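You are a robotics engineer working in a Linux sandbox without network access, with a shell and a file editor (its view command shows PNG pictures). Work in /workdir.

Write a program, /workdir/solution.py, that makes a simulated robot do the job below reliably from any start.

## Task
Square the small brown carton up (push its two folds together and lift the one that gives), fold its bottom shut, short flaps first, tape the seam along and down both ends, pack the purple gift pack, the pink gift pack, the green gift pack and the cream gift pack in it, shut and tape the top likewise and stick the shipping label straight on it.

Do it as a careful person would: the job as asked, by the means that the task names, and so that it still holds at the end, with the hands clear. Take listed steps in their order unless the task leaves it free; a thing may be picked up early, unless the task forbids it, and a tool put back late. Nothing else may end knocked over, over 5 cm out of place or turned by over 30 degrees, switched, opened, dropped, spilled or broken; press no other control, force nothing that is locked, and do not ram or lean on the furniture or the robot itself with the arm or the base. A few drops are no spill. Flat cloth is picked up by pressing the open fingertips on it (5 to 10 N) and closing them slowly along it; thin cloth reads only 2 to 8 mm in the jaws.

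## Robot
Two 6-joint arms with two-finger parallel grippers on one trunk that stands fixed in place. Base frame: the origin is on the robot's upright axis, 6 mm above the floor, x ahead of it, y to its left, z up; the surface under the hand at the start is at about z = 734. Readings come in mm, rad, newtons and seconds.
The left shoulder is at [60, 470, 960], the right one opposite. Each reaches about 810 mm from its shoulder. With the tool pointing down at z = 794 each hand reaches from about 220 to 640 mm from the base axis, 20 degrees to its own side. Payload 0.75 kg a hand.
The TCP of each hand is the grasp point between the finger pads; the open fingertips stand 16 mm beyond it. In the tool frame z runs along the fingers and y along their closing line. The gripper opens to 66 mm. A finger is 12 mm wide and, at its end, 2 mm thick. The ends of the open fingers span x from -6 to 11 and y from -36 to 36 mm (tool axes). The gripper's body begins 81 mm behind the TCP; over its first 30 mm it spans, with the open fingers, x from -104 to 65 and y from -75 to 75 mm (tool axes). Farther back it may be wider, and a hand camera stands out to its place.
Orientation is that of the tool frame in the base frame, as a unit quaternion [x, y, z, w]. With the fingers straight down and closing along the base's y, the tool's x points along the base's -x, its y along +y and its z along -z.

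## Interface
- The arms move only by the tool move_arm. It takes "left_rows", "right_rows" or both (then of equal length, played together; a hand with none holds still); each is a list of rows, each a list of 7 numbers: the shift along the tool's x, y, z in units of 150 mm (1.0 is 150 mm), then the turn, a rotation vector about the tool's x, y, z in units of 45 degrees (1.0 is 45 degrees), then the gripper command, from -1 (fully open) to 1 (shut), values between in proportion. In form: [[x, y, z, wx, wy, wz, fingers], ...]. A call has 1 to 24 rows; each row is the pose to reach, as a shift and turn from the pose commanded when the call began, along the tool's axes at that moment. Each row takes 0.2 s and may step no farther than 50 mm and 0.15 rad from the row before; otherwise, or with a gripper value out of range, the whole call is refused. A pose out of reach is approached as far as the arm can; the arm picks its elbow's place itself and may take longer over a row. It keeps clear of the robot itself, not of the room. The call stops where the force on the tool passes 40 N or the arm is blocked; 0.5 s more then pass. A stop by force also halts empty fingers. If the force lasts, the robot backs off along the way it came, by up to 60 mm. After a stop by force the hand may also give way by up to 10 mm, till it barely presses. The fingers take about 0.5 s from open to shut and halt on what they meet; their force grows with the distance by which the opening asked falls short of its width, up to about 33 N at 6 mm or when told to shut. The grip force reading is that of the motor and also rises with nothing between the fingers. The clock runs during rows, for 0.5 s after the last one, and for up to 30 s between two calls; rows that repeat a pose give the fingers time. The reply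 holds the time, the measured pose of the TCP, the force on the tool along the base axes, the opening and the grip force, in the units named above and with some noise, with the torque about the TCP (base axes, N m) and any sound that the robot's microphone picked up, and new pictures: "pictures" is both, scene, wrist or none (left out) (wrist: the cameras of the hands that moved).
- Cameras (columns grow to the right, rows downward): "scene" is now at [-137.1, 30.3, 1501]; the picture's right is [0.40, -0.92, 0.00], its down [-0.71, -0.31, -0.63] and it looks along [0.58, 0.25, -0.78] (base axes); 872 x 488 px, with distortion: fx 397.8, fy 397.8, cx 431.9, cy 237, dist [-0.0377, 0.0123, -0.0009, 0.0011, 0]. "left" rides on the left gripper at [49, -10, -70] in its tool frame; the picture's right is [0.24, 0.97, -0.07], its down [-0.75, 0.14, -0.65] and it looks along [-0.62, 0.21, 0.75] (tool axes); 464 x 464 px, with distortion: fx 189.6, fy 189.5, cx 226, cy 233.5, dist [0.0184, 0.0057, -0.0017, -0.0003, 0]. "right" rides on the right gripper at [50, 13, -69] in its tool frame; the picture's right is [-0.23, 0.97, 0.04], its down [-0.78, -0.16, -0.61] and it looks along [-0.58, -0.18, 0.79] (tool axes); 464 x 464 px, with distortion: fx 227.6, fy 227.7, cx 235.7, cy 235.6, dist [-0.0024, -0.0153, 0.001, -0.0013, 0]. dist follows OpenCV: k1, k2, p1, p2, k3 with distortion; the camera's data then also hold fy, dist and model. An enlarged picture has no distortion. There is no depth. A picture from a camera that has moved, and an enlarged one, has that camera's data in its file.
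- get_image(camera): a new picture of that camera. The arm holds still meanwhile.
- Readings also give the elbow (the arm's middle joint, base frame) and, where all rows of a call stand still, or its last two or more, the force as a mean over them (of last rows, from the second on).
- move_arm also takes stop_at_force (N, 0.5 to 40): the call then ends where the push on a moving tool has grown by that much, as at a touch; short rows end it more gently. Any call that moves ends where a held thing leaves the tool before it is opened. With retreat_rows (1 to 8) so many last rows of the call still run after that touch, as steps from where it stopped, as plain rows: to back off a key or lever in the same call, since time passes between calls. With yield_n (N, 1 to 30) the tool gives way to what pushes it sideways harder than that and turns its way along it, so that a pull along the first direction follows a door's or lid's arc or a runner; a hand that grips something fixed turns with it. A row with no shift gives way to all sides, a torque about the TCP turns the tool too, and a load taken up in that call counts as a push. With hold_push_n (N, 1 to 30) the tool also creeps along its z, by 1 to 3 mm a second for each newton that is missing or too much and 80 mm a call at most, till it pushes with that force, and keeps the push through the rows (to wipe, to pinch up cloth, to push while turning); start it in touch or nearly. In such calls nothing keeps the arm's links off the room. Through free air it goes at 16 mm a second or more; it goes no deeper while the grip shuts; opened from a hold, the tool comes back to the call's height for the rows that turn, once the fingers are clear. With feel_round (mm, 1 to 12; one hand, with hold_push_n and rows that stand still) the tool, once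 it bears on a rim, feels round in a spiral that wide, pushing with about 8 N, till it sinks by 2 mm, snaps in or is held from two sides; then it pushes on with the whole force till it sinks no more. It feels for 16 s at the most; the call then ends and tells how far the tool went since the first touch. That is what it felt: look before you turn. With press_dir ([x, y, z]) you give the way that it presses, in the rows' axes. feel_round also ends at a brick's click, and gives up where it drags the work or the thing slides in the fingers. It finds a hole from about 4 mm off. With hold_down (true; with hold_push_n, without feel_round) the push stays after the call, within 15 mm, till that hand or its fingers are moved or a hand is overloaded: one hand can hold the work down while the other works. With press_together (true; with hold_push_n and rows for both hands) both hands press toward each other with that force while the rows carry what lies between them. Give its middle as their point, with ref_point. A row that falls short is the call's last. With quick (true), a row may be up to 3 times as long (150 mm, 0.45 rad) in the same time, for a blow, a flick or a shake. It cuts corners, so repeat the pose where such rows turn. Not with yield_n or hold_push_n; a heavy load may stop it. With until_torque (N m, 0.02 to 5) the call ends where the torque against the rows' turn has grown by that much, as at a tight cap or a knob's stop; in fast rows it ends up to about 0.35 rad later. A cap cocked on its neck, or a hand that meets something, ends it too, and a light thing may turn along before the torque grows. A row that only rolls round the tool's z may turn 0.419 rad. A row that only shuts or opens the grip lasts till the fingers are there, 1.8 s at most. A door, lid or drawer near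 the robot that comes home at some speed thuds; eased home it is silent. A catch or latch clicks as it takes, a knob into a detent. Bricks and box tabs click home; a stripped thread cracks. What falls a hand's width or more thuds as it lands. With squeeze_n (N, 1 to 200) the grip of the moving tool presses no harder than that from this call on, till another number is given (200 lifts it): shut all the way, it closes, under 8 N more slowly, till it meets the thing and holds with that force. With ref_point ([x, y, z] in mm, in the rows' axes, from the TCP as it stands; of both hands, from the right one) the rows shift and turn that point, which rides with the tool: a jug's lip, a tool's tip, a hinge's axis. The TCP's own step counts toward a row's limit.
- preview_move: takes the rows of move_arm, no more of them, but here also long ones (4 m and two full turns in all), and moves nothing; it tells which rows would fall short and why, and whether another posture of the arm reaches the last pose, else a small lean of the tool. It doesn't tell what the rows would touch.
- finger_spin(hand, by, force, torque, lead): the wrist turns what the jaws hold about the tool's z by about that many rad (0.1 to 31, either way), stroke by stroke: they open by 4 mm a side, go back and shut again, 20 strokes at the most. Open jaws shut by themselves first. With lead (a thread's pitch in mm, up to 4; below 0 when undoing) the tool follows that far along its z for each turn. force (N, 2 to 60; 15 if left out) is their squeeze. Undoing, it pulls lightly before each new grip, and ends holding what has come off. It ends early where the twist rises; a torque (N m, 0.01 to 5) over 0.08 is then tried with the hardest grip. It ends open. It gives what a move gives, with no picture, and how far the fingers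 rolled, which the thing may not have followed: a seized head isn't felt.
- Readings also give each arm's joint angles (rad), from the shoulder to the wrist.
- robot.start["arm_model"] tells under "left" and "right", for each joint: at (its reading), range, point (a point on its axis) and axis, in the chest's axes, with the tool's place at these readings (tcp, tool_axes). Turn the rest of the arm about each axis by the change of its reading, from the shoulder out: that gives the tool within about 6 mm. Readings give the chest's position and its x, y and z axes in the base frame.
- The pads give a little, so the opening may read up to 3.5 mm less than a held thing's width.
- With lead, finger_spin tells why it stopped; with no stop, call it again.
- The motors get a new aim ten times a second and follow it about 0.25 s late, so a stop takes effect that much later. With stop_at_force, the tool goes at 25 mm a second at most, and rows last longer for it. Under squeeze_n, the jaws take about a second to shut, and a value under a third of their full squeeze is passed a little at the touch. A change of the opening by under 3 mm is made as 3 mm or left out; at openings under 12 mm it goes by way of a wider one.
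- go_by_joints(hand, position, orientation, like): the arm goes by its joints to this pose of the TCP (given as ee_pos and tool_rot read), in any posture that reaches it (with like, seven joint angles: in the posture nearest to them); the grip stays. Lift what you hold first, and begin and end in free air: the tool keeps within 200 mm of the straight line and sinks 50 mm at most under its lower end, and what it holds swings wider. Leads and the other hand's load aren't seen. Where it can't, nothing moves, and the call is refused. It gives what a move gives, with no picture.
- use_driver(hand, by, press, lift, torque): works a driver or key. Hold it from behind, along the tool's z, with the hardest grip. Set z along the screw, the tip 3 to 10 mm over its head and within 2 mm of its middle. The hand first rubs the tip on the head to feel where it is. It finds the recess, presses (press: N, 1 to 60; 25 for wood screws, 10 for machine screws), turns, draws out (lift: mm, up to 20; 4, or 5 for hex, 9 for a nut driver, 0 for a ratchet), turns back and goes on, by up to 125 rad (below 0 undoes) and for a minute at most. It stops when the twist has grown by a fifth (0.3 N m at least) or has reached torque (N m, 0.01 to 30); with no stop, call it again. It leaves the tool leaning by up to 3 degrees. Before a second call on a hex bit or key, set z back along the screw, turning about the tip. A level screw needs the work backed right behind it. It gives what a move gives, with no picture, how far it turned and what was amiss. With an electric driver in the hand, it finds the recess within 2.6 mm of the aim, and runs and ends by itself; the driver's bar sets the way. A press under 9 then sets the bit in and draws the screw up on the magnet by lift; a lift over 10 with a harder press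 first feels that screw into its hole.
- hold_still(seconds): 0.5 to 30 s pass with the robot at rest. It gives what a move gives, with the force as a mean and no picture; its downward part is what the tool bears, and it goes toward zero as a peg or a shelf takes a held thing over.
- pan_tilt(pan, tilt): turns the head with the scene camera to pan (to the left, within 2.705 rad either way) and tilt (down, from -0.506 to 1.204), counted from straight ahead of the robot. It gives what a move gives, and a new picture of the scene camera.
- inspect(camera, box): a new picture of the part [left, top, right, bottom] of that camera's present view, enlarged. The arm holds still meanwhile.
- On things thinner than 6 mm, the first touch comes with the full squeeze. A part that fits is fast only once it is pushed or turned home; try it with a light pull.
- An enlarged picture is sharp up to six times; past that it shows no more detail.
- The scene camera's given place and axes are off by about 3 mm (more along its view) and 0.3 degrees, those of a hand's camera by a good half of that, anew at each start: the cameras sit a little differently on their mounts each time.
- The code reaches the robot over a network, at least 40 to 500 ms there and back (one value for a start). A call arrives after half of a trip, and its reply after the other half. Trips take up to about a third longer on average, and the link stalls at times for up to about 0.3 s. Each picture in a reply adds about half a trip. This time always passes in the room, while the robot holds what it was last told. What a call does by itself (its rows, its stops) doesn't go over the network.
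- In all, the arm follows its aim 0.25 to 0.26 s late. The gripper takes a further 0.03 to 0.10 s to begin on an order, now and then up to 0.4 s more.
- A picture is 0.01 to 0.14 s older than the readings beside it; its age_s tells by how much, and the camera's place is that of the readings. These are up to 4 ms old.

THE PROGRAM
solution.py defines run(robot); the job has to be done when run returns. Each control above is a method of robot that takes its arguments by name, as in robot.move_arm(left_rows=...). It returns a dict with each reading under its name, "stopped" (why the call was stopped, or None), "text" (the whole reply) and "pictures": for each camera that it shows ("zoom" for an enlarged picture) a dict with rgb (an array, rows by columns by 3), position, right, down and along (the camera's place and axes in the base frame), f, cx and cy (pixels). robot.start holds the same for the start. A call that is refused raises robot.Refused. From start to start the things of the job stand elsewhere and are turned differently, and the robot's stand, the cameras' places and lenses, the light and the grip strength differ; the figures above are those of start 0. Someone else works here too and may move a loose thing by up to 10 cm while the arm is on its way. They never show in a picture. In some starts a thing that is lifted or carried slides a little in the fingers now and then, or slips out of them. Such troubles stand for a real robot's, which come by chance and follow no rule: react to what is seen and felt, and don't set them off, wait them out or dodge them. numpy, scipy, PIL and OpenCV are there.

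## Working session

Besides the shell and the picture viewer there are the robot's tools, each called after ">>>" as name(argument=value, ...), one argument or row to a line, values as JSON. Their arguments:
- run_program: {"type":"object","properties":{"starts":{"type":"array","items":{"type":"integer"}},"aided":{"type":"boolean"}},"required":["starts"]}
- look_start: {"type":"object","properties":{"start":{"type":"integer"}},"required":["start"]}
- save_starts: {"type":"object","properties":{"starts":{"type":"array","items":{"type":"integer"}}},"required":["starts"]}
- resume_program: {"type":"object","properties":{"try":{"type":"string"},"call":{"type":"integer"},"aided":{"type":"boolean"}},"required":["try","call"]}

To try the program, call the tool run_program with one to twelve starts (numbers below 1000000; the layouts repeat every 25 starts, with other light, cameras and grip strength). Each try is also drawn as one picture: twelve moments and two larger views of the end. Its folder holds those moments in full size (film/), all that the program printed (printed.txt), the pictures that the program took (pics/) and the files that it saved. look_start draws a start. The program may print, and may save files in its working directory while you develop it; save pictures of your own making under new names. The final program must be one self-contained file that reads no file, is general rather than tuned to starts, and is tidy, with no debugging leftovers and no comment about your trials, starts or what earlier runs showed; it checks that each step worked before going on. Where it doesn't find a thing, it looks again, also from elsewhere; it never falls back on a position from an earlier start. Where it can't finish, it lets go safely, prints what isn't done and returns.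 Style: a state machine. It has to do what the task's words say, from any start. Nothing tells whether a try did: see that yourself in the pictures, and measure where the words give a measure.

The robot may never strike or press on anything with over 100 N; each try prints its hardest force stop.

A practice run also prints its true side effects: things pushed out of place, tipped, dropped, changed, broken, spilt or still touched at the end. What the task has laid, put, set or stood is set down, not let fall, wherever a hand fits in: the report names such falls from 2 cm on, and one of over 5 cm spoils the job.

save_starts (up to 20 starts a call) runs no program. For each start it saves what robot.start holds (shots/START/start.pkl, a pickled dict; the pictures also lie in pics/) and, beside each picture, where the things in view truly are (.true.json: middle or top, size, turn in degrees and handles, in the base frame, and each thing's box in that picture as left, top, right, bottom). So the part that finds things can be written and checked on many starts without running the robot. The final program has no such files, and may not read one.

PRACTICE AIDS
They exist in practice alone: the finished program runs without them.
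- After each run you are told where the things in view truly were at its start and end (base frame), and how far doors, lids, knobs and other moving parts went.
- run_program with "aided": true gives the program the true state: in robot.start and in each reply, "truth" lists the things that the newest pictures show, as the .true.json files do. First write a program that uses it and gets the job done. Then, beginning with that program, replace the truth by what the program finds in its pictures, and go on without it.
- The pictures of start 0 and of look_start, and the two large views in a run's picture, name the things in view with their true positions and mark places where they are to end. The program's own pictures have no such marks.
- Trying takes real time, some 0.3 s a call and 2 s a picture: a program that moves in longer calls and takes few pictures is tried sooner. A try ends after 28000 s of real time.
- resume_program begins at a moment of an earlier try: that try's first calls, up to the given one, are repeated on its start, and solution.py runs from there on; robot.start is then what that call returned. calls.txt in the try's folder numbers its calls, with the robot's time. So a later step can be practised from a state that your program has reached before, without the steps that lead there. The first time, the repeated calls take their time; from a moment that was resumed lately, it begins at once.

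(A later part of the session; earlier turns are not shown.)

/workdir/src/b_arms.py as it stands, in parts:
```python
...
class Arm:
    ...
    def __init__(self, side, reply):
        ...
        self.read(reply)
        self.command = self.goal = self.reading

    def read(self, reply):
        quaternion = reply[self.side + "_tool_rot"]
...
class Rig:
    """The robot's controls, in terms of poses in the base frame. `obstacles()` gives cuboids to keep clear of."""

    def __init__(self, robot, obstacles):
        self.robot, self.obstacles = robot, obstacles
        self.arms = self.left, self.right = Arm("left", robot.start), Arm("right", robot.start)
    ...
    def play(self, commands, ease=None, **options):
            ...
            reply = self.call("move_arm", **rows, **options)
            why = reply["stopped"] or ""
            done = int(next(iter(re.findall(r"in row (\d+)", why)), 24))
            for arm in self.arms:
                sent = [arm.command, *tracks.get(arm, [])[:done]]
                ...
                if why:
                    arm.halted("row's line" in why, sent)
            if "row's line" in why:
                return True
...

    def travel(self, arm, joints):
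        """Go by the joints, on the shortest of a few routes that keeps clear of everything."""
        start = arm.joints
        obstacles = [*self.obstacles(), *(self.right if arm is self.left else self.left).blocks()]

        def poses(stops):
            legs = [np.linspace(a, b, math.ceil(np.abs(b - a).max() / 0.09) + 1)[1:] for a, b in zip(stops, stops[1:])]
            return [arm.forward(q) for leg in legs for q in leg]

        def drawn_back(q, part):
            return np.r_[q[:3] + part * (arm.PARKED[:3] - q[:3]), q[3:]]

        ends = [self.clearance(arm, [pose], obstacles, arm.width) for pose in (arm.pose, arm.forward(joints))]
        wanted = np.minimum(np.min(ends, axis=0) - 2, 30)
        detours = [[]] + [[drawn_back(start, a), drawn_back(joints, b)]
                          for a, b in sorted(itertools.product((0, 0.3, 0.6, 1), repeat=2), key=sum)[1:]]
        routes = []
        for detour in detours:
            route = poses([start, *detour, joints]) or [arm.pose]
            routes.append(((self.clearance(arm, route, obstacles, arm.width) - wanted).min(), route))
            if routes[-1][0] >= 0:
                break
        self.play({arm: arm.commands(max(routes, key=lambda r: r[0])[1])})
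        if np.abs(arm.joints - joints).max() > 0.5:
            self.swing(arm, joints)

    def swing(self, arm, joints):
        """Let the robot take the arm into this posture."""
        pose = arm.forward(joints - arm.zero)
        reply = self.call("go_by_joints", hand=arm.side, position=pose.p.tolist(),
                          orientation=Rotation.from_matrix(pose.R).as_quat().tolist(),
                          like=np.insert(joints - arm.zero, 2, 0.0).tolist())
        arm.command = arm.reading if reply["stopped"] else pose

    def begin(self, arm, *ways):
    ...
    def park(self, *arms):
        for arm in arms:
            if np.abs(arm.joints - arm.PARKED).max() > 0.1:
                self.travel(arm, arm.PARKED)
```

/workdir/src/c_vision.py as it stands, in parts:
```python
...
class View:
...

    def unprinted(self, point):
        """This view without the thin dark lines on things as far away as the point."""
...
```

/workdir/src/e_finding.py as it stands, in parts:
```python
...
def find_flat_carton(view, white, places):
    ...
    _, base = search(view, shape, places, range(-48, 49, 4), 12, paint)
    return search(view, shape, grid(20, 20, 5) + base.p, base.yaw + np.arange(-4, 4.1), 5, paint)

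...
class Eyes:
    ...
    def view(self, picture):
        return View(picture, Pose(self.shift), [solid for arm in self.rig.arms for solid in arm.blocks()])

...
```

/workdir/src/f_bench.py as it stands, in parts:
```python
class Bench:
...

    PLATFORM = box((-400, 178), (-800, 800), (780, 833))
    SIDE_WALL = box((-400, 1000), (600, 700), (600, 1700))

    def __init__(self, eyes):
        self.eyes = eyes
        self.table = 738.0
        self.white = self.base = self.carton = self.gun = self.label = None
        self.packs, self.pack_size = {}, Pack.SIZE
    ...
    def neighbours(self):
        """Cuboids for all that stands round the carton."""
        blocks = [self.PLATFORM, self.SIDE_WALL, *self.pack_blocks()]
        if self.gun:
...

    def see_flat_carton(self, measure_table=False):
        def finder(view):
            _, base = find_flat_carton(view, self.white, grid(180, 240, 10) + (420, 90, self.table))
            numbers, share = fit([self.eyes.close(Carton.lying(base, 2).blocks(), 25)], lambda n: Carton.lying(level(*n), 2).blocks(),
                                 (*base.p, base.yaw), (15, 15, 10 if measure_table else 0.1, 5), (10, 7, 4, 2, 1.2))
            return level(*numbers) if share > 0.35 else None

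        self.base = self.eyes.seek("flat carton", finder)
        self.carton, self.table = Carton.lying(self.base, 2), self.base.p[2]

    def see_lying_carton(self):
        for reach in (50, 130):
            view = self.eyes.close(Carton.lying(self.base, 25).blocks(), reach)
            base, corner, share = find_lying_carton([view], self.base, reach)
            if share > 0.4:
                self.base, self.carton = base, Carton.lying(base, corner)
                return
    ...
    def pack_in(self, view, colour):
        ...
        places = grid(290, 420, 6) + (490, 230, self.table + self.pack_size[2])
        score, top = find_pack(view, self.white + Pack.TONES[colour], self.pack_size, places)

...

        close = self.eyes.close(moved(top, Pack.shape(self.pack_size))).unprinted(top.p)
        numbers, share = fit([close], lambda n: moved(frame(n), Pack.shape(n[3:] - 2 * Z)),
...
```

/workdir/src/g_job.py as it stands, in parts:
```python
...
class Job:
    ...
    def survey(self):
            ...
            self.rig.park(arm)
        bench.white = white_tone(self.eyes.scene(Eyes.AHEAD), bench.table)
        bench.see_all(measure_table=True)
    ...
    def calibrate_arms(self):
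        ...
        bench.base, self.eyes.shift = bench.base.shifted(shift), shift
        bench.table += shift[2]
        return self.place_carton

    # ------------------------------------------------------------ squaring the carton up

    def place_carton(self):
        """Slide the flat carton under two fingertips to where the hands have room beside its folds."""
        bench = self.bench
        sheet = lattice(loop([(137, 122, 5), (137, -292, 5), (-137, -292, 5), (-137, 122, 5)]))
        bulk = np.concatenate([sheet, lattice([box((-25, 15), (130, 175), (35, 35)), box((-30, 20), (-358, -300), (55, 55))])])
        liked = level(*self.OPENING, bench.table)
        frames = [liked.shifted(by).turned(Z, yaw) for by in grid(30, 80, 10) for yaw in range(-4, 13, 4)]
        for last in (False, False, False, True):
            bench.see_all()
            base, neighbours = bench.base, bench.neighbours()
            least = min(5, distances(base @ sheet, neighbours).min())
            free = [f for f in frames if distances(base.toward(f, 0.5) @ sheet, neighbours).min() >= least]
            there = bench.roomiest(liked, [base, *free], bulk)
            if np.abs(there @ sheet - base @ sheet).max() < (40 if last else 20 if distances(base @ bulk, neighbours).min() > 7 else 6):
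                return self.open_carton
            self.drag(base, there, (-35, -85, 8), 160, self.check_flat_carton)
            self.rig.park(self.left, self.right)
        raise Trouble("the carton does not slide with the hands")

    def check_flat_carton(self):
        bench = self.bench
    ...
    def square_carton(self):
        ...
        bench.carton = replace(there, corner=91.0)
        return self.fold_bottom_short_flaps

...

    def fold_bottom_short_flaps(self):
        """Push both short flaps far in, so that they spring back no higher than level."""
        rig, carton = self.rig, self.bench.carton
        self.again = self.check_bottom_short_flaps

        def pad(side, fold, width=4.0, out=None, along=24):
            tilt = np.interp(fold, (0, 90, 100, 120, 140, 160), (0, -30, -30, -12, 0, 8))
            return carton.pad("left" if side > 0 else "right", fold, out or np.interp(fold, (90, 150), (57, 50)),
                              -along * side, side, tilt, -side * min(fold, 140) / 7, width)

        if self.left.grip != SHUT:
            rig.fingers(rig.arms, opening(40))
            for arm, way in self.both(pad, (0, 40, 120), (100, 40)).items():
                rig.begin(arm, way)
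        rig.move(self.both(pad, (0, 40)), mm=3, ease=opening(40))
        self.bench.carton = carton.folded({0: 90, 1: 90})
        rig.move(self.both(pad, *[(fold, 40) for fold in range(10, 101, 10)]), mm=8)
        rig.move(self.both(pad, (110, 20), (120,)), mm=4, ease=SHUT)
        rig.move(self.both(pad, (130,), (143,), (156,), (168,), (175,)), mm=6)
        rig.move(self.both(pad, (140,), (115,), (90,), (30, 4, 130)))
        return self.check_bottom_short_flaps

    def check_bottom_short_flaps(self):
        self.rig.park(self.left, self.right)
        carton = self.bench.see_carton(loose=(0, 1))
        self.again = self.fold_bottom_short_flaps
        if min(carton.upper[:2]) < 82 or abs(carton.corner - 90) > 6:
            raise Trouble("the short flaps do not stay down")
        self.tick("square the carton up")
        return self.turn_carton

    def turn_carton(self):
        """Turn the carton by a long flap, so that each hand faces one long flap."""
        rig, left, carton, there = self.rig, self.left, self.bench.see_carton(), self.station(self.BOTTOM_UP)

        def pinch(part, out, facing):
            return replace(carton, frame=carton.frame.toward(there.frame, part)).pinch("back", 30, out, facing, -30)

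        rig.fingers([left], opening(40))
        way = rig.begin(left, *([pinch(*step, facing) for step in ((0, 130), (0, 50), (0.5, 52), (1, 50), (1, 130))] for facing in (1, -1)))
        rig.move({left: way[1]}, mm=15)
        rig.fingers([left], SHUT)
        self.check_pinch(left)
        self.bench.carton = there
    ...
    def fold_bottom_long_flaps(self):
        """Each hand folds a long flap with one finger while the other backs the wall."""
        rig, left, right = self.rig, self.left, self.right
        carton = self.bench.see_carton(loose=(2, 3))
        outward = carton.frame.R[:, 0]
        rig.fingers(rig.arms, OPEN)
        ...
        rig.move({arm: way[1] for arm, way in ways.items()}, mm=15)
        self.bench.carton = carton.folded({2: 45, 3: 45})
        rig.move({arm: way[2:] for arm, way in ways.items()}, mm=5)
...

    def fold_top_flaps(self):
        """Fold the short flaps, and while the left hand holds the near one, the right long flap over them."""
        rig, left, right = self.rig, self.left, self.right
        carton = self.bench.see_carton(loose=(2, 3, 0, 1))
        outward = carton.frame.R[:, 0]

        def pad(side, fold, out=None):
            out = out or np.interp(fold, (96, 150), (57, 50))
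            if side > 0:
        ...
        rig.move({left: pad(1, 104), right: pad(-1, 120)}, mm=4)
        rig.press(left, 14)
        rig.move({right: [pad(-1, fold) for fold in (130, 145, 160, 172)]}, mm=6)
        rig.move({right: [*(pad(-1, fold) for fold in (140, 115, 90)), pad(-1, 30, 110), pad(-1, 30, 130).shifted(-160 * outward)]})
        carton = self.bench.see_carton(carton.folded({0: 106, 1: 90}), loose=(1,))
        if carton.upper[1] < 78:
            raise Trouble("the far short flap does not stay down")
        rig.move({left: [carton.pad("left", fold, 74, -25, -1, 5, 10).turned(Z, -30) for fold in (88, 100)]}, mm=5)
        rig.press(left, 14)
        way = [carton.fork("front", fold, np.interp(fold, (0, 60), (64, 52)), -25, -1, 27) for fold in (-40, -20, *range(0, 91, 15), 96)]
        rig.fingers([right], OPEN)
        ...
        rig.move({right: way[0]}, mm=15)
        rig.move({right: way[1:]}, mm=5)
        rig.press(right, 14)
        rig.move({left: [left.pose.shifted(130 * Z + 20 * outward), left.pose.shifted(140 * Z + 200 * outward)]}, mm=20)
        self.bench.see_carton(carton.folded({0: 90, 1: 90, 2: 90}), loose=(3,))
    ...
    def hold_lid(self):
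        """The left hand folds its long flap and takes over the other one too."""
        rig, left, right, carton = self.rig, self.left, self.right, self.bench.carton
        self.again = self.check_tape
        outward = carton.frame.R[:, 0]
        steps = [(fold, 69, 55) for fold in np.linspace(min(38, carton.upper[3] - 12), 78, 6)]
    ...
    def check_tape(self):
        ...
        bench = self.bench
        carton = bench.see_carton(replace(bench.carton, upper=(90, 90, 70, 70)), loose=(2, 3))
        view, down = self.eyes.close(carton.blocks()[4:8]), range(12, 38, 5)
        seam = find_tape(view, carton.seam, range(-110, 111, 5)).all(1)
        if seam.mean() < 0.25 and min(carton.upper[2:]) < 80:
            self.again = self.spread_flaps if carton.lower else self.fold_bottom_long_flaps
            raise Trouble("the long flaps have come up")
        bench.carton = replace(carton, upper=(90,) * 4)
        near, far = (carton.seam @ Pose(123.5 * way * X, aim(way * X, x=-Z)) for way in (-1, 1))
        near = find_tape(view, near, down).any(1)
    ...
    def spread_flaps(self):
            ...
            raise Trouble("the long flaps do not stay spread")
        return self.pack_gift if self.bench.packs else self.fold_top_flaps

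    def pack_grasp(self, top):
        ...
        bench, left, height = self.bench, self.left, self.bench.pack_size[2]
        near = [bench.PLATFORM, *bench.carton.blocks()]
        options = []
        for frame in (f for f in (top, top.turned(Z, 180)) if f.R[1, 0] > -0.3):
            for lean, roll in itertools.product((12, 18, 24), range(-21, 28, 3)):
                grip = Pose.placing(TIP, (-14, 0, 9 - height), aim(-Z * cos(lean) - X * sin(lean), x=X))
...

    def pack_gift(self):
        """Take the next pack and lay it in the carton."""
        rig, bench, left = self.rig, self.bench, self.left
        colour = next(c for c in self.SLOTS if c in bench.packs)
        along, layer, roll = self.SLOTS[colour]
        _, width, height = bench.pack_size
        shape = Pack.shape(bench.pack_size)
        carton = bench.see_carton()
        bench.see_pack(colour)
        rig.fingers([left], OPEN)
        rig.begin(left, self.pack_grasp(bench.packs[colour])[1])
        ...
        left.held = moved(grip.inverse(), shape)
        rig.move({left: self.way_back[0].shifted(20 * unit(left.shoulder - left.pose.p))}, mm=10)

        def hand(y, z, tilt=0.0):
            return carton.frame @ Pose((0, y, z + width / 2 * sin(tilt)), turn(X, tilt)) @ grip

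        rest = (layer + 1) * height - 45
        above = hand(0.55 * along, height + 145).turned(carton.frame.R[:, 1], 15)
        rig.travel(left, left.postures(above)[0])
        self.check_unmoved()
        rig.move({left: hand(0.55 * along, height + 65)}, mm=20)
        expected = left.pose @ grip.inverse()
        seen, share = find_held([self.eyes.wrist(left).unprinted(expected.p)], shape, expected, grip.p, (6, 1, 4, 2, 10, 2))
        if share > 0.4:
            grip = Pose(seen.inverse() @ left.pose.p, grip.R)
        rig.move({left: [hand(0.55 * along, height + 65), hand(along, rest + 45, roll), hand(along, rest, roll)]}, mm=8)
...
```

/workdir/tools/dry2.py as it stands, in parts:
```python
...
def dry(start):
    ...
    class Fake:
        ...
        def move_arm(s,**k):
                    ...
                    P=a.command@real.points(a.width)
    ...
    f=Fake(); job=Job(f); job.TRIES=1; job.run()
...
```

View /workdir/v/a.png

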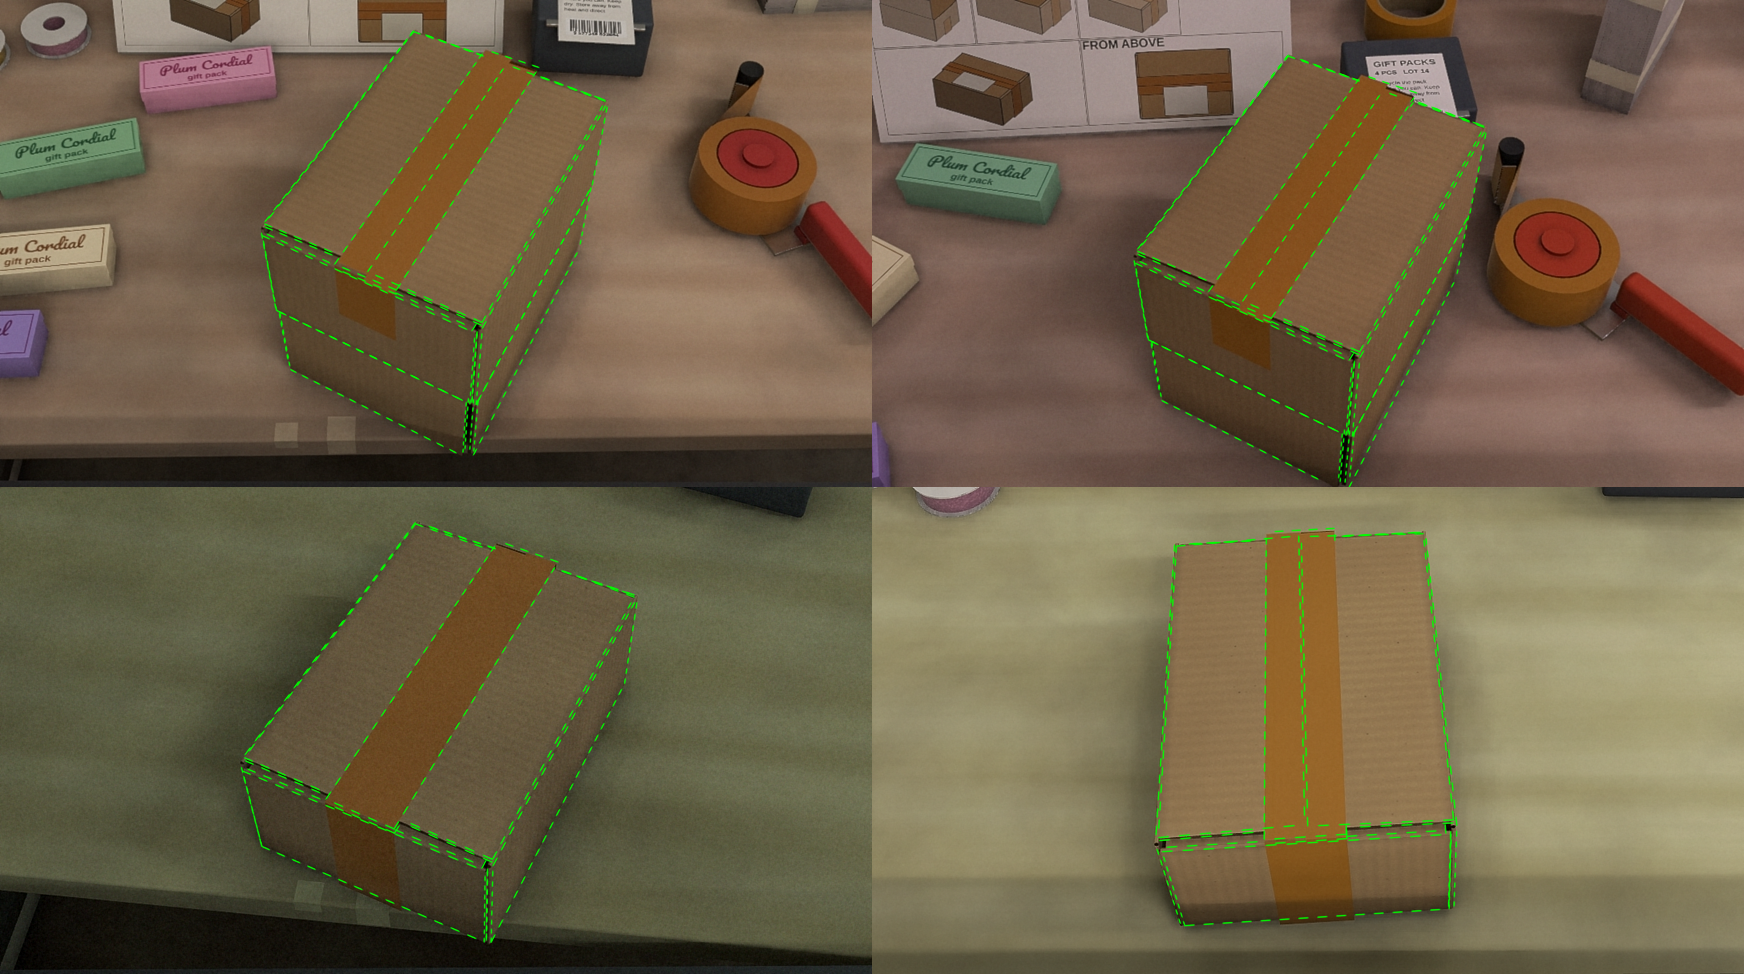

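```bash
cd /workdir && grep -E "take_gun|swing|!!" runs/098_start7/out.txt | cut -c1-330 | head -14; R=runs/098_start7 Q='s/x/x/' tools/f.sh 172 225 | grep -v '!!' | cut -c1-100 | head -44
```

```text
   #176 L446 !! right hand out of reach: row 23 (row 23: the arm can't take that pose from this posture; short by 24.0 mm and 0.122 rad)
take_gun: a pose was out of reach
@171 take_gun F16 1s #172C0.63 #174g0.79 #175S0.83
take_gun: the gun's handle is not between the fingers
@179 take_gun F16 1s #180C0.62 #182g0.79 #183S0.82 #186S0.92[1,-3,-1]
   #199 L446 !! right hand out of reach: row 3 (row 3: joint 4 at its end (1 is at the shoulder); short by 19.0 mm and 0.122 rad)
take_gun: a pose was out of reach
   #202 L54 !! right hand out of reach: row 3 (row 3: joint 5 at its end (1 is at the shoulder); short by 18.0 mm and 0.087 rad)
   #204 L54 !! right hand out of reach: row 1 (row 1: joint 5 at its end (1 is at the shoulder); short by 7.0 mm and 0.07 rad)
   #206 swing
@193 take_gun F16 1s #194C0.63 #196g0.79 #197S0.80
@206 take_gun F17 1s #207C0.61 #209g0.80 #210S0.83 #213S0.89[0,-2,-1] #219H0.84[-1,0,-1][0,4,-1]rollerErr[3,-1,0]
@425 take_gun F19 1s #426C0.68 #428g0.79 #429S0.82 #432S0.89[0,-3,-1] #439H0.87[-1,0,1][0,3,-1]rollerErr[4,1,-1]
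#173 L444 r p[281,-473,1077] F[1,0,-2] w49.9 q[-1,-26,112,1,94,-1]
#176 L446 r p[558,-360,1054] F[0,0,1] w49.9 q[13,-1,116,-116,3,-5]
#177 L51 r p[558,-360,1054] F[0,0,2] q[13,-1,116,-117,3,-4]
#178 L54 r p[304,-502,1071] F[4,0,0] q[1,-29,117,-10,81,12]
#179 L54 r p[267,-450,1080] F[3,0,-1] q[-1,-33,117,7,90,13]
#181 L444 r p[266,-449,1081] F[4,0,-1] w49.9 q[-1,-33,117,7,90,13]
#184 L446 r p[545,-405,1092] F[-4,0,0] w49.9 q[12,-7,119,-112,11,11]
#185 L446 r p[423,-303,867] F[-5,-2,0] w49.9 q[20,12,114,-167,-44,-5]
#187 L449 r p[436,-293,802] F[-7,-4,6] w50.1 q[21,23,114,-164,-33,-8]
#188 L450 r p[437,-292,803] F[2,0,4] w49.9 q[21,23,114,-164,-34,-8]
#189 L450 r p[438,-292,803] F[2,0,8] w50.1 q[21,23,113,-164,-34,-8]
#190 L451 r p[440,-294,807] F[2,-1,12] w0.0 q[21,22,113,-164,-34,-8]
#191 L53 r p[465,-299,912] F[0,1,-4] w0.0 q[18,10,110,-163,-41,3]
#192 L54 r p[434,-576,1130] F[6,1,1] w0.0 q[4,-19,115,-55,53,13]
#193 L54 r p[266,-451,1078] F[5,1,1] w0.0 q[-1,-33,117,7,90,12]
#195 L444 r p[264,-450,1078] F[4,0,1] w49.9 q[-1,-34,117,7,90,12]
#198 L446 r p[559,-400,1100] F[-6,0,0] w49.9 q[12,-5,116,-113,10,6]
#199 L446 r p[558,-356,1065] F[-6,-2,0] w49.9 q[14,-2,115,-96,2,-24]
#200 L51 r p[558,-349,1070] F[-2,1,0] q[14,-2,115,-194,2,74]
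#201 L54 r p[181,-556,1112] F[5,1,0] q[40,-33,141,-62,125,96]
#202 L54 r p[159,-547,1091] F[4,2,0] q[41,-33,142,-51,127,108]
#203 L51 r p[159,-547,1090] F[4,3,0] q[41,-34,142,-51,127,108]
#204 L54 r p[155,-548,1085] F[1,-1,2] q[41,-33,143,-49,127,113]
#205 L54 r p[195,-527,1129] F[1,1,-2] q[53,-36,137,-62,126,83]
#206 L54 go_by_joints r p[279,-470,1074] F[-4,1,-2] q[0,-26,112,0,94,0]
#208 L444 r p[279,-469,1074] F[-3,0,-3] w49.9 q[0,-26,112,0,94,0]
#211 L446 r p[565,-328,1031] F[-3,-2,1] w49.9 q[15,4,113,-113,-2,-20]
#212 L446 r p[406,-313,837] F[-1,-2,0] w49.9 q[22,17,113,-174,-49,-22]
#214 L449 r p[406,-311,767] F[-4,-2,2] w49.9 q[22,27,114,-172,-38,-23]
#215 L450 r p[410,-310,768] F[-5,-2,1] w49.9 q[22,27,114,-173,-38,-22]
#216 L451 r p[410,-310,768] F[-3,-2,4] w22.3 q[22,27,114,-172,-38,-23]
#217 L457 r p[435,-344,907] F[0,1,-10] w21.6 q[-1,36,86,-137,-100,-46]
#218 L464 r p[454,-218,1147] F[7,1,-4] w21.6 q[14,-5,117,-75,-51,54]
#220 L478 r p[569,-108,1046] F[1,1,-1] w21.6 q[24,27,89,-69,-43,59]
#221 L478 r p[537,-98,1046] F[12,0,-6] w22.1 q[27,23,97,-61,-40,48]
#222 L478 r p[534,-96,1088] F[5,-2,-8] w22.1 q[28,19,94,-70,-37,58]
#223 L478 r p[458,-56,1104] F[10,3,-2] w22.3 q[39,10,105,-48,-28,15]
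#224 L478 r p[379,-13,1066] F[4,4,-1] w24.2 q[53,10,114,-11,-31,-39]
#225 L478 r p[344,7,1067] F[4,4,-1] w24.2 q[59,9,115,0,-31,-48]
```

```bash
cd /workdir && grep -h -o -E "[a-z]+ hand out of reach[^']*('t[^']*)?" runs/*/full.txt | sed -E 's/[0-9.]+/N/g' | sort | uniq -c | sort -rn | cut -c1-260 | head; grep -c "out of reach" runs/09[2-8]*/full.txt | grep -v ":0"; grep -h "out of reach" runs/098_start7/full.txt | head -3; ls runs/098_start7
```

```text
     10 right hand out of reach, approached as far as the arm can: row N (row N: joint N at its end (N is at the shoulder); short by N mm and N rad)
      8 left hand out of reach, approached as far as the arm can: row N (row N: joint N at its end (N is at the shoulder); short by N mm and N rad)
      5 right hand out of reach, approached as far as the arm can: row N (row N: the arm would meet the robot
      4 right hand out of reach, approached as far as the arm can: row N (row N: the arm is stretched; short by N mm and N rad)
      3 right hand out of reach, approached as far as the arm can: row N (row N: the arm can't take that pose from this posture; short by N mm and N rad)"]
      3 left hand out of reach, approached as far as the arm can: row N (row N: the arm would meet the robot
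      3 left hand out of reach, approached as far as the arm can: row N (row N: the arm is stretched; short by N mm and N rad)
      1 right hand out of reach, approached as far as the arm can: row N (row N: the arm would meet the other arm; short by N mm and N rad)
runs/096_start7/full.txt:1
runs/098_start7/full.txt:4
   !! ["right hand out of reach, approached as far as the arm can: row 23 (row 23: the arm can't take that pose from this posture; short by 24.0 mm and 0.122 rad)"]
   !! ['right hand out of reach, approached as far as the arm can: row 3 (row 3: joint 4 at its end (1 is at the shoulder); short by 19.0 mm and 0.122 rad)']
   !! ['right hand out of reach, approached as far as the arm can: row 3 (row 3: joint 5 at its end (1 is at the shoulder); short by 18.0 mm and 0.087 rad)']
calls.txt
film
film.png
full.txt
job.pkl
my
out.txt
pics
printed.txt
solution.py
```

```bash
cd /workdir && grep -E "^(175|176|197|198|199|200|201|202|203|204|205|206) " runs/098_start7/calls.txt | tr '\n' ';'; grep -B1 -A4 "out of reach" runs/096_start7/full.txt | cut -c1-200
```

```text
175 292.6 s inspect;176 298.0 s move_arm;197 337.9 s inspect;198 343.5 s move_arm;199 344.9 s move_arm;200 346.8 s move_arm;201 352.2 s move_arm;202 353.4 s move_arm;203 354.6 s move_arm;204 355.4 s move_arm;205 357.3 s move_arm;206 359.3 s go_by_joints;#229 L457 move_arm r p[514,-369,1034] F[7,2,-4] w21.6 q[12,-7,124,7,3,52]
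   !! ["right hand out of reach, approached as far as the arm can: row 2 (row 2: the arm can't take that pose from this posture; short by 4.0 mm and 0.07 rad)"]
#230 L457 go_by_joints r p[524,-387,1091] F[7,2,-4] w21.6 q[10,-8,130,0,-29,-9]
#231 L484 move_arm r p[359,-275,1120] F[2,0,-8] w21.6 q[4,-22,138,-78,-62,53]
#232 L475 get_image
#233 L484 move_arm r p[463,-212,1145] F[-5,-3,-4] w21.6 q[14,-2,116,-69,-53,49]
```

```bash
cd /workdir && cat > /tmp/e.py <<'EOF'
import sys; sys.path.insert(0,'/workdir/tools')
from ed import *
sub('b',"""            why = reply["stopped"] or ""
            done = int(next(iter(re.findall(r"in row (\\d+)", why)), 24))
""","""            why = reply["stopped"] or "".join(re.findall(".*out of reach.*", reply["text"]))
            done = int(next(iter(re.findall(r"row (\\d+)", why)), 24))
""","""                if why:
                    arm.halted(""","""                arm.astray |= f"{arm.side} hand out of reach" in reply["text"]
                if reply["stopped"]:
                    arm.halted(""",
"""            if any(float(mm) > 15 or float(rad) > 0.15 for mm, rad in re.findall(r"short by (\\S+) mm and (\\S+) rad", reply["text"])):
                raise Trouble("a pose was out of reach")
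""","",
"        self.command = self.goal = self.reading\n","        self.command = self.goal = self.reading\n        self.astray = False\n",
"""            if np.abs(arm.joints - arm.PARKED).max() > 0.1:""","""            if arm.astray or np.abs(arm.joints - arm.PARKED).max() > 0.1:""",
'''"""Let the robot take the arm into this posture."""''','''"""Let the robot take the arm into this posture; after that the commanded pose is known for sure."""''',
"""        arm.command = arm.reading if reply["stopped"] else pose
""","""        arm.command, arm.astray = arm.reading if reply["stopped"] else pose, False
""")
fn('b','travel','''
    def travel(self, arm, joints):
        """Go by the joints, on the shortest of a few routes that keeps clear of everything.

        Rows cannot steer a nearly straight wrist, so the arm swings across such stretches."""
        start = arm.joints
        obstacles = [*self.obstacles(), *(self.right if arm is self.left else self.left).blocks()]

        def drawn_back(q, part):
            return np.r_[q[:3] + part * (arm.PARKED[:3] - q[:3]), q[3:]]

        def room(route):
            return self.clearance(arm, [arm.forward(q) for q in route], obstacles, arm.width)

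        wanted = np.minimum(np.minimum(room([start]), room([joints])) - 2, 30)
        routes = []
        for a, b in sorted(itertools.product((0, 0.3, 0.6, 1), repeat=2), key=sum):
            stops = [start, drawn_back(start, a), drawn_back(joints, b), joints]
            route = [q for p, r in zip(stops, stops[1:]) for q in np.linspace(p, r, math.ceil(np.abs(r - p).max() / 0.09) + 1)[1:]]
            routes.append(((room(route or [joints]) - wanted).min(), route))
            if routes[-1][0] >= 0:
                break
        for straight, leg in itertools.groupby(max(routes, key=lambda r: r[0])[1], lambda q: abs(q[4]) < 0.3):
            if straight:
                self.swing(arm, list(leg)[-1])
            else:
                self.play({arm: arm.commands([arm.forward(q) for q in leg])})
        if arm.astray or np.abs(arm.joints - joints).max() > 0.5:
            self.swing(arm, joints)
''')
sub('b','''    """The robot's controls, in terms of poses in the base frame. `obstacles()` gives cuboids to keep clear of."""
''','''    """The robot's controls, in terms of poses in the base frame. `obstacles()` gives cuboids to keep clear of."""

    PLATFORM = box((-100, 178), (-800, 800), (780, 833))
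''')
sub('f',"    PLATFORM = box((-400, 178), (-800, 800), (780, 833))\n","","[self.PLATFORM,","[Rig.PLATFORM,")
sub('e',"""        return View(picture, Pose(self.shift), [solid for arm in self.rig.arms for solid in arm.blocks()])""",
"""        return View(picture, Pose(self.shift), [*moved(Pose(8 * X), Rig.PLATFORM), *self.rig.left.blocks(), *self.rig.right.blocks()])""")
sub('c','''    def unprinted(self, point):''','''    def behind(self, blocks):
        """This view with more screens."""
        screened = copy.copy(self)
        screened.screens = [*self.screens, *moved(self.frame.inverse(), blocks)]
        return screened

    def unprinted(self, point):''')
fn('f','see_flat_carton','''
    def see_flat_carton(self, measure_table=False):
        def finder(view):
            places = grid(180, 240, 10) + (420, 90, self.table)
            for _ in range(3):
                base = find_flat_carton(view, self.white, places)[1]
                numbers, share = fit([self.eyes.close(Carton.lying(base, 2).blocks(), 25)], lambda n: Carton.lying(level(*n), 2).blocks(),
                                     (*base.p, base.yaw), (15, 15, 10 if measure_table else 0.1, 5), (10, 7, 4, 2, 1.2))
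                if share > 0.43:
                    return level(*numbers)
                places = places[np.linalg.norm(places - base.p, axis=1) > 30]
            return None

        self.base = self.eyes.seek("flat carton", finder)
        self.carton, self.table = Carton.lying(self.base, 2), self.base.p[2]
''')
sub('e',"grid(20, 20, 5) + base.p","grid(10, 10, 5) + base.p")
sub('f',"        self.table = 738.0\n","        self.table = self.USUAL_HEIGHT\n","    SIDE_WALL =","    USUAL_HEIGHT = 738.0\n    SIDE_WALL =",
"find_pack(view, self.white","find_pack(view.behind(self.carton.blocks()), self.white",
"Pack.shape(self.pack_size))).unprinted(top.p)","Pack.shape(self.pack_size))).behind(self.carton.blocks()).unprinted(top.p)")
sub('g',"bench.PLATFORM","Rig.PLATFORM","        bench.white = white_tone(","        bench.table = bench.USUAL_HEIGHT\n        bench.white = white_tone(")
sub('tools/dry2.py',"b.PLATFORM","Rig.PLATFORM")
EOF
python3 /tmp/e.py; sed -n 1,168p src/a_geometry.py | grep -n -A7 -E "def (moved|distances|between|lattice|toward|gap)"
```

```text
99:    def toward(self, other, part):
100-        return Pose(self.p + part * (other.p - self.p),
101-                    self.R @ from_rotvec(part * rotvec(self.R.T @ other.R)))
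102-
103:    def gap(self, other):
104-        """Distance (mm) and angle (rad) to another frame."""
105-        return np.linalg.norm(other.p - self.p), np.linalg.norm(rotvec(self.R.T @ other.R))
106-
107-
108-def level(x, y, z, yaw=0.0):
109-    return Pose((x, y, z), turn(Z, yaw))
110-
--
137:def moved(pose, blocks):
138-    blocks = pose.R @ np.reshape(blocks, (-1, 3, 4))
139-    blocks[..., 3] += pose.p
140-    return list(blocks)
141-
142-
143:def lattice(blocks, spacing=25.0):
144-    """Points all through some cuboids."""
145-    points = []
146-    for solid in blocks:
147-        cuts = [np.linspace(-1, 1, math.ceil(2 * half / spacing) + 1) for half in np.linalg.norm(solid[:, :3], axis=0)]
148-        points.append(np.array(list(itertools.product(*cuts, [1.0]))) @ solid.T)
149-    return np.concatenate(points)
150-
--
152:def distances(points, blocks):
153-    """For each cuboid, the distance of the nearest point; below zero if one is inside."""
154-    blocks = np.asarray(blocks)
155-    halves = np.linalg.norm(blocks[:, None, :, :3], axis=2)
156-    beyond = np.abs((points - blocks[:, None, :, 3]) @ blocks[:, :, :3]) / halves - halves
157-    return (np.linalg.norm(np.maximum(beyond, 0), axis=2) + np.minimum(beyond.max(2), 0)).min(1)
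158-
159-
160:def between(ways, mm, rad):
161-    """Fill in lists of poses, in step with each other, so that no step is longer than given."""
162-    tracks = {key: [] for key in ways}
163-    for legs in zip(*(zip(way, way[1:]) for way in ways.values())):
164-        count = max(1, math.ceil((np.array([a.gap(b) for a, b in legs]) / (mm, rad)).max()))
165-        for track, (a, b) in zip(tracks.values(), legs):
166-            track += [a.toward(b, (k + 1) / count) for k in range(count)]
167-    return tracks
```

```bash
cd /workdir && cat > /tmp/e.py <<'EOF'
import sys; sys.path.insert(0,'/workdir/tools')
from ed import *
sub('e',"""        return View(picture, Pose(self.shift), [*moved(Pose(8 * X), Rig.PLATFORM), *self.rig.left.blocks(), *self.rig.right.blocks()])""",
"""        platform = moved(Pose(self.shift + 8 * X), Rig.PLATFORM)
        return View(picture, Pose(self.shift), [*platform, *self.rig.left.blocks(), *self.rig.right.blocks()])""")
sub('g',"""        bench.table += shift[2]
        return self.place_carton
""",'''        bench.table += shift[2]
        return self.clear_packs

    def clear_packs(self):
        """Move aside any pack that would lie hard by the standing carton, or out of sight behind it."""
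        bench, left = self.bench, self.left
        bench.see_all()
        carton = Carton(level(*self.UPRIGHT[:2], bench.table + Carton.LID, self.UPRIGHT[2]), upper=(0, 0, -28, -28)).blocks()
        body = lattice(Pack.shape(bench.pack_size))
        for colour, top in list(bench.packs.items()):
            if self.eyes.wide.sees(top @ body, carton).mean() > 0.6 and distances(top @ body, carton).min() > 90:
                continue
            self.take_pack(colour)
            way = [bench.packs[colour].inverse() @ pose for pose in self.way_back]
            liked = level(400, 420, top.p[2], top.yaw + wrapped(90 - top.yaw))
            del bench.packs[colour]
            bench.packs[colour] = there = bench.roomiest(liked, [liked.shifted(by) for by in grid(140, 80, 10)],
                                                         np.concatenate([body * (1.2, 3, 1), way[-1] @ left.points(66)]))
            self.way_back = [there @ pose for pose in way]
            self.let_go()
            bench.see_pack(colour)
            if bench.packs[colour].gap(there)[0] > 30:
                raise Trouble(f"the {colour} gift pack did not get out of the way")
        return self.place_carton
''')
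fn('g','fold_bottom_short_flaps','''
    def fold_bottom_short_flaps(self):
        """Push both short flaps right in against the walls, so that they spring back no higher than level."""
        rig, carton = self.rig, self.bench.carton
        self.again = self.turn_carton

        def pad(side, fold, width=4.0, out=None, along=24):
            tilt = np.interp(fold, (0, 90, 100, 120, 140, 160), (0, -30, -30, -12, 0, 8))
            return carton.pad("left" if side > 0 else "right", fold, out or np.interp(fold, (90, 150), (57, 50)),
                              -along * side, side, tilt, -side * min(fold, 140) / 7, width)

        if self.left.grip != SHUT:
            carton = self.carry(self.SQUARING)
            rig.fingers(rig.arms, opening(40))
            for arm, way in self.both(pad, (0, 40, 120), (100, 40)).items():
                rig.begin(arm, way)
        rig.move(self.both(pad, (0, 40)), mm=3, ease=opening(40))
        self.bench.carton = carton.folded({0: 90, 1: 90})
        rig.move(self.both(pad, *[(fold, 40) for fold in range(10, 101, 10)]), mm=8)
        rig.move(self.both(pad, (110, 20), (120,)), mm=4, ease=SHUT)
        rig.move(self.both(pad, (130,), (143,), (156,), (168,), (175,)), mm=6)
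        for _ in range(6):
            if (self.right.force - self.left.force) @ Y < 44:
                rig.play({arm: [arm.command.shifted(3 * side * Y)] for arm, side in ((self.left, 1), (self.right, -1))})
        rig.move(self.both(pad, (140,), (115,), (90,), (30, 4, 130)))
        return self.turn_carton
''')
fn('g','check_bottom_short_flaps','''
    def carry(self, place):
        """Take the carton to a place of work by a long flap, and look at it there."""
        rig, left, carton, there = self.rig, self.left, self.bench.carton, self.station(place)

        def pinch(part, out, facing):
            return replace(carton, frame=carton.frame.toward(there.frame, part)).pinch("back", 30, out, facing, -30, carton.upper[3])

        rig.fingers([left], opening(40))
        way = rig.begin(left, *([pinch(*step, facing) for step in ((0, 130), (0, 50), (0.5, 52), (1, 50), (1, 130))] for facing in (1, -1)))
        rig.move({left: way[1]}, mm=15)
        rig.fingers([left], SHUT)
        self.check_pinch(left)
        self.bench.carton = there
        rig.move({left: way[2:4]}, mm=12, rad=0.08)
        rig.fingers([left], opening(40))
        rig.move({left: [way[4], way[4].shifted(150 * Y)]})
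        if abs(wrapped(self.bench.see_carton(loose=(0, 1)).frame.yaw - there.frame.yaw)) > 8:
            raise Trouble("the carton did not turn with the hand")
        return self.bench.carton
''')
fn('g','turn_carton','''
    def turn_carton(self):
        """Turn the carton so that each hand faces a long flap, and the head sees how the short ones stand."""
        self.rig.park(self.left, self.right)
        if max(self.bench.see_carton(loose=(2, 3, 0, 1)).upper[2:]) < 25:
            carton = self.carry(self.BOTTOM_UP)
            self.again = self.fold_bottom_short_flaps
            if min(carton.upper[:2]) < 82 or abs(carton.corner - 90) > 6:
                raise Trouble("the short flaps do not stay down")
        self.tick("square the carton up")
        return self.fold_bottom_long_flaps
''')
sub('g',"""        rig, left, right = self.rig, self.left, self.right
        carton = self.bench.see_carton(loose=(2, 3))
""","""        rig, left, right, carton = self.rig, self.left, self.right, self.bench.carton
        self.again = self.turn_carton
""","carton.folded({2: 45, 3: 45})","carton.folded({2: 30, 3: 30})",
'''    def fold_top_flaps(self):
        """Fold the short flaps, and while the left hand holds the near one, the right long flap over them."""
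''','''    def fold_top_short_flaps(self):
        """Push the far short flap so far in that it stays down; the left hand holds the near one down on the packs."""
''',"""        carton = self.bench.see_carton(loose=(2, 3, 0, 1))
        outward = carton.frame.R[:, 0]
""","""        carton = self.bench.see_carton(loose=(2, 3, 0, 1))
        outward = carton.frame.R[:, 0]
        if carton.upper[2] > -15:
            return self.fold_top_long_flap if carton.upper[2] > 25 else self.spread_flaps
""","""        rig.press(left, 14)
        way = [carton.fork(""",'''        rig.press(left, 14)
        return self.fold_top_long_flap

    def fold_top_long_flap(self):
        """The right hand folds its long flap over the short ones, which frees the left hand."""
        rig, left, right, carton = self.rig, self.left, self.right, self.bench.carton
        self.again = self.fold_top_short_flaps
        outward = carton.frame.R[:, 0]
        way = [carton.fork(''',"""        rig.move({right: way[1:]}, mm=5)
        rig.press(right, 14)
        rig.move({left: [left.pose.shifted(130""","""        self.bench.carton = carton.folded({2: 15})
        rig.move({right: way[1:]}, mm=5)
        rig.press(right, 14)
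        if left.pose.gap(carton.frame)[0] < 200:
            rig.move({left: [left.pose.shifted(130""",
"""        carton = bench.see_carton(replace(bench.carton, upper=(90, 90, 70, 70)), loose=(2, 3))
        view, down = self.eyes.close(carton.blocks()[4:8]), range(12, 38, 5)
        seam = find_tape(view, carton.seam, range(-110, 111, 5)).all(1)
        if seam.mean() < 0.25 and min(carton.upper[2:]) < 80:
            self.again = self.spread_flaps if carton.lower else self.fold_bottom_long_flaps
            raise Trouble("the long flaps have come up")
        bench.carton = replace(carton, upper=(90,) * 4)
""","""        view, down = self.eyes.close(bench.carton.blocks()), range(12, 38, 5)
        taped = find_carton([view], replace(bench.carton, upper=(90,) * 4, tape=(0, 0)), 24, ())
        sprung = find_carton([view], replace(bench.carton, upper=(90, 90, 50, 50), tape=()), 24, (2, 3, 3))
        carton = bench.see_carton(max(taped, sprung, key=lambda found: found[1])[0])
        seam = find_tape(view, carton.seam, range(-110, 111, 5)).all(1)
        if seam.mean() < 0.25:
            self.again = self.fold_top_short_flaps if carton.lower else self.turn_carton
            raise Trouble("no tape holds the long flaps down")
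        carton = bench.see_carton(replace(carton, upper=(90,) * 4, tape=(0, 0)))
""","itertools.product((12, 18, 24), range","itertools.product(range(12, 43, 6), range",
'''    def pack_gift(self):
        """Take the next pack and lay it in the carton."""
        rig, bench, left = self.rig, self.bench, self.left
        colour = next(c for c in self.SLOTS if c in bench.packs)
        along, layer, roll = self.SLOTS[colour]
        _, width, height = bench.pack_size
        shape = Pack.shape(bench.pack_size)
        carton = bench.see_carton()
        bench.see_pack(colour)
''','''    def take_pack(self, colour):
        """Lift a pack off the bench; gives the hand in the pack's frame."""
        rig, bench, left = self.rig, self.bench, self.left
        shape, width = Pack.shape(bench.pack_size), bench.pack_size[1]
        bench.see_pack(colour)
''','''left.shoulder - left.pose.p))}, mm=10)

''','''left.shoulder - left.pose.p))}, mm=10)
        return grip

    def pack_gift(self):
        """Take the next pack and lay it in the carton."""
        rig, bench, left = self.rig, self.bench, self.left
        colour = next(c for c in self.SLOTS if c in bench.packs)
        along, layer, roll = self.SLOTS[colour]
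        _, width, height = bench.pack_size
        shape = Pack.shape(bench.pack_size)
        carton = bench.see_carton()
        grip = self.take_pack(colour)

''')
import re
p='/workdir/src/g_job.py'; s=open(p).read().replace('self.fold_top_flaps','self.fold_top_short_flaps'); open(p,'w').write(s)
sub('tools/dry2.py',"'pack_gift':job.bench.pack_size[1],","'pack_gift':job.bench.pack_size[1],'clear_packs':job.bench.pack_size[1],",
"if name!='pack_gift' else","if 'pack' not in name else",
"def pack(b,c): t=T[c+' gift pack']; b.packs[c]=level(","def pack(b,c): t=T[c+' gift pack']; b.packs[c]=b.packs.get(c) or level(",
"h.label_stands_out=lambda","h.find_carton=lambda v,g,*a:(g,len(g.tape)); h.label_stands_out=lambda")
sub('tools/drymore.py',"T.setdefault('moved',f);","(f.p[1]<300) and T.setdefault('moved',f);")
EOF
python3 /tmp/e.py; time tools/dryall.sh 2>&1 | cut -c1-420
```

```text
0 362 at/[350,130,-4]/:7 open_carton/l/pack[219]:7 open_carton/l/pack[222]:7 open_carton/r/gun[223]:5 open_carton/r/gun[226]:4 take_gun/r/swing: gz/tak/:0.59 gz/lay/:0.03 put_gun_back/r/swing: gz/put/:0.71 check_gun_back/r/swing: at/[365,-5,65]/:16 flip_carton/l/swing: flip_carton/r/swing: check_flipped/l/swing: check_flipped/r/swing:
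1 363 at/[380,90,0]/:18 take_gun/r/swing: gz/tak/:0.59 gz/lay/:0.03 put_gun_back/r/swing: gz/put/:0.6 check_gun_back/r/swing: at/[395,-25,65]/:44 flip_carton/l/swing: flip_carton/r/swing: check_flipped/l/swing: check_flipped/r/swing: take_label/r/swing: stick_label/r/swing:
2 388 at/[370,120,-4]/:3 at/[350,110,-4]/:15 open_carton/r/gun[223]:3 open_carton/r/gun[226]:4 take_gun/r/swing: gz/tak/:0.59 gz/lay/:0.03 put_gun_back/r/swing: gz/put/:0.71 check_gun_back/r/swing: at/[375,-15,65]/:15 flip_carton/l/swing: flip_carton/r/swing: check_flipped/l/swing: check_flipped/r/swing: lay_tape/r/plat[547]:5 take_label/r/swing: stick_label/r/swing:
3 363 at/[380,90,0]/:17 take_gun/r/swing: gz/tak/:0.59 gz/lay/:0.03 put_gun_back/r/swing: gz/put/:0.6 check_gun_back/r/swing: at/[395,-25,65]/:48 flip_carton/l/swing: flip_carton/r/swing: check_flipped/l/swing: check_flipped/r/swing:
4 377 at/[420,460,90]/:12 at/[380,100,0]/:2 open_carton/l/pack[217]:-3 open_carton/l/pack[219]:-15 open_carton/r/gun[219]:1 open_carton/l/pack[222]:-9 open_carton/r/gun[223]:-1 open_carton/r/gun[226]:0 open_carton/l/pack[242]:-3 take_gun/r/swing: gz/tak/:0.59 gz/lay/:0.03 put_gun_back/r/swing: gz/put/:0.66 check_gun_back/r/swing: at/[385,-5,65]/:14 flip_carton/l/swing: flip_carton/r/swing: check_flipped/l/swing: chec
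5 367 at/[380,90,0]/:13 take_gun/r/swing: gz/tak/:0.59 gz/lay/:0.03 put_gun_back/r/swing: gz/put/:0.6 check_gun_back/r/swing: at/[395,-25,65]/:45 flip_carton/l/swing: flip_carton/r/swing: check_flipped/l/swing: check_flipped/r/swing:
6 376 at/[300,490,90]/:9 at/[380,90,0]/:24 open_carton/r/gun[223]:3 open_carton/r/gun[226]:4 take_gun/r/swing: gz/tak/:0.66 gz/lay/:0.03 put_gun_back/r/swing: gz/put/:0.6 check_gun_back/r/swing: at/[395,-25,65]/:27 flip_carton/l/swing: flip_carton/r/swing: check_flipped/l/swing: check_flipped/r/swing:
7 363 at/[360,110,0]/:14 open_carton/r/gun[226]:7 take_gun/r/swing: gz/tak/:0.59 gz/lay/:0.03 put_gun_back/r/swing: gz/put/:0.6 check_gun_back/r/swing: at/[395,-25,65]/:16 flip_carton/l/swing: flip_carton/r/swing: check_flipped/l/swing: check_flipped/r/swing:
8 360 at/[380,50,0]/:15 take_gun/r/swing: gz/tak/:0.59 gz/lay/:0.03 put_gun_back/r/swing: gz/put/:0.6 check_gun_back/r/swing: at/[395,-25,65]/:45 flip_carton/l/swing: flip_carton/r/swing: check_flipped/l/swing: check_flipped/r/swing: lay_tape/r/plat[547]:4 lay_tape/r/plat[549]:8
9 362 at/[380,90,0]/:35 open_carton/r/gun[223]:4 open_carton/r/gun[226]:4 take_gun/r/swing: gz/tak/:0.59 gz/lay/:0.03 put_gun_back/r/swing: gz/put/:0.6 check_gun_back/r/swing: at/[395,-25,65]/:54 flip_carton/l/swing: flip_carton/r/swing: check_flipped/l/swing: check_flipped/r/swing:
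10 365 at/[380,110,0]/:13 open_carton/r/gun[226]:6 take_gun/r/swing: gz/tak/:0.59 gz/lay/:0.03 put_gun_back/r/swing: gz/put/:0.6 check_gun_back/r/swing: at/[395,-15,65]/:13 flip_carton/l/swing: flip_carton/r/swing: check_flipped/l/swing: check_flipped/r/swing:
11 366 calibrate_arms/r/swing: at/[370,100,-4]/:11 open_carton/r/gun[226]:5 take_gun/r/swing: gz/tak/:0.59 gz/lay/:0.03 put_gun_back/r/swing: gz/put/:0.6 check_gun_back/r/swing: at/[385,-15,65]/:12 flip_carton/l/swing: flip_carton/r/swing: check_flipped/l/swing: check_flipped/r/swing:
real	0m52.916s
user	1m43.833s
sys	0m0.343s
```

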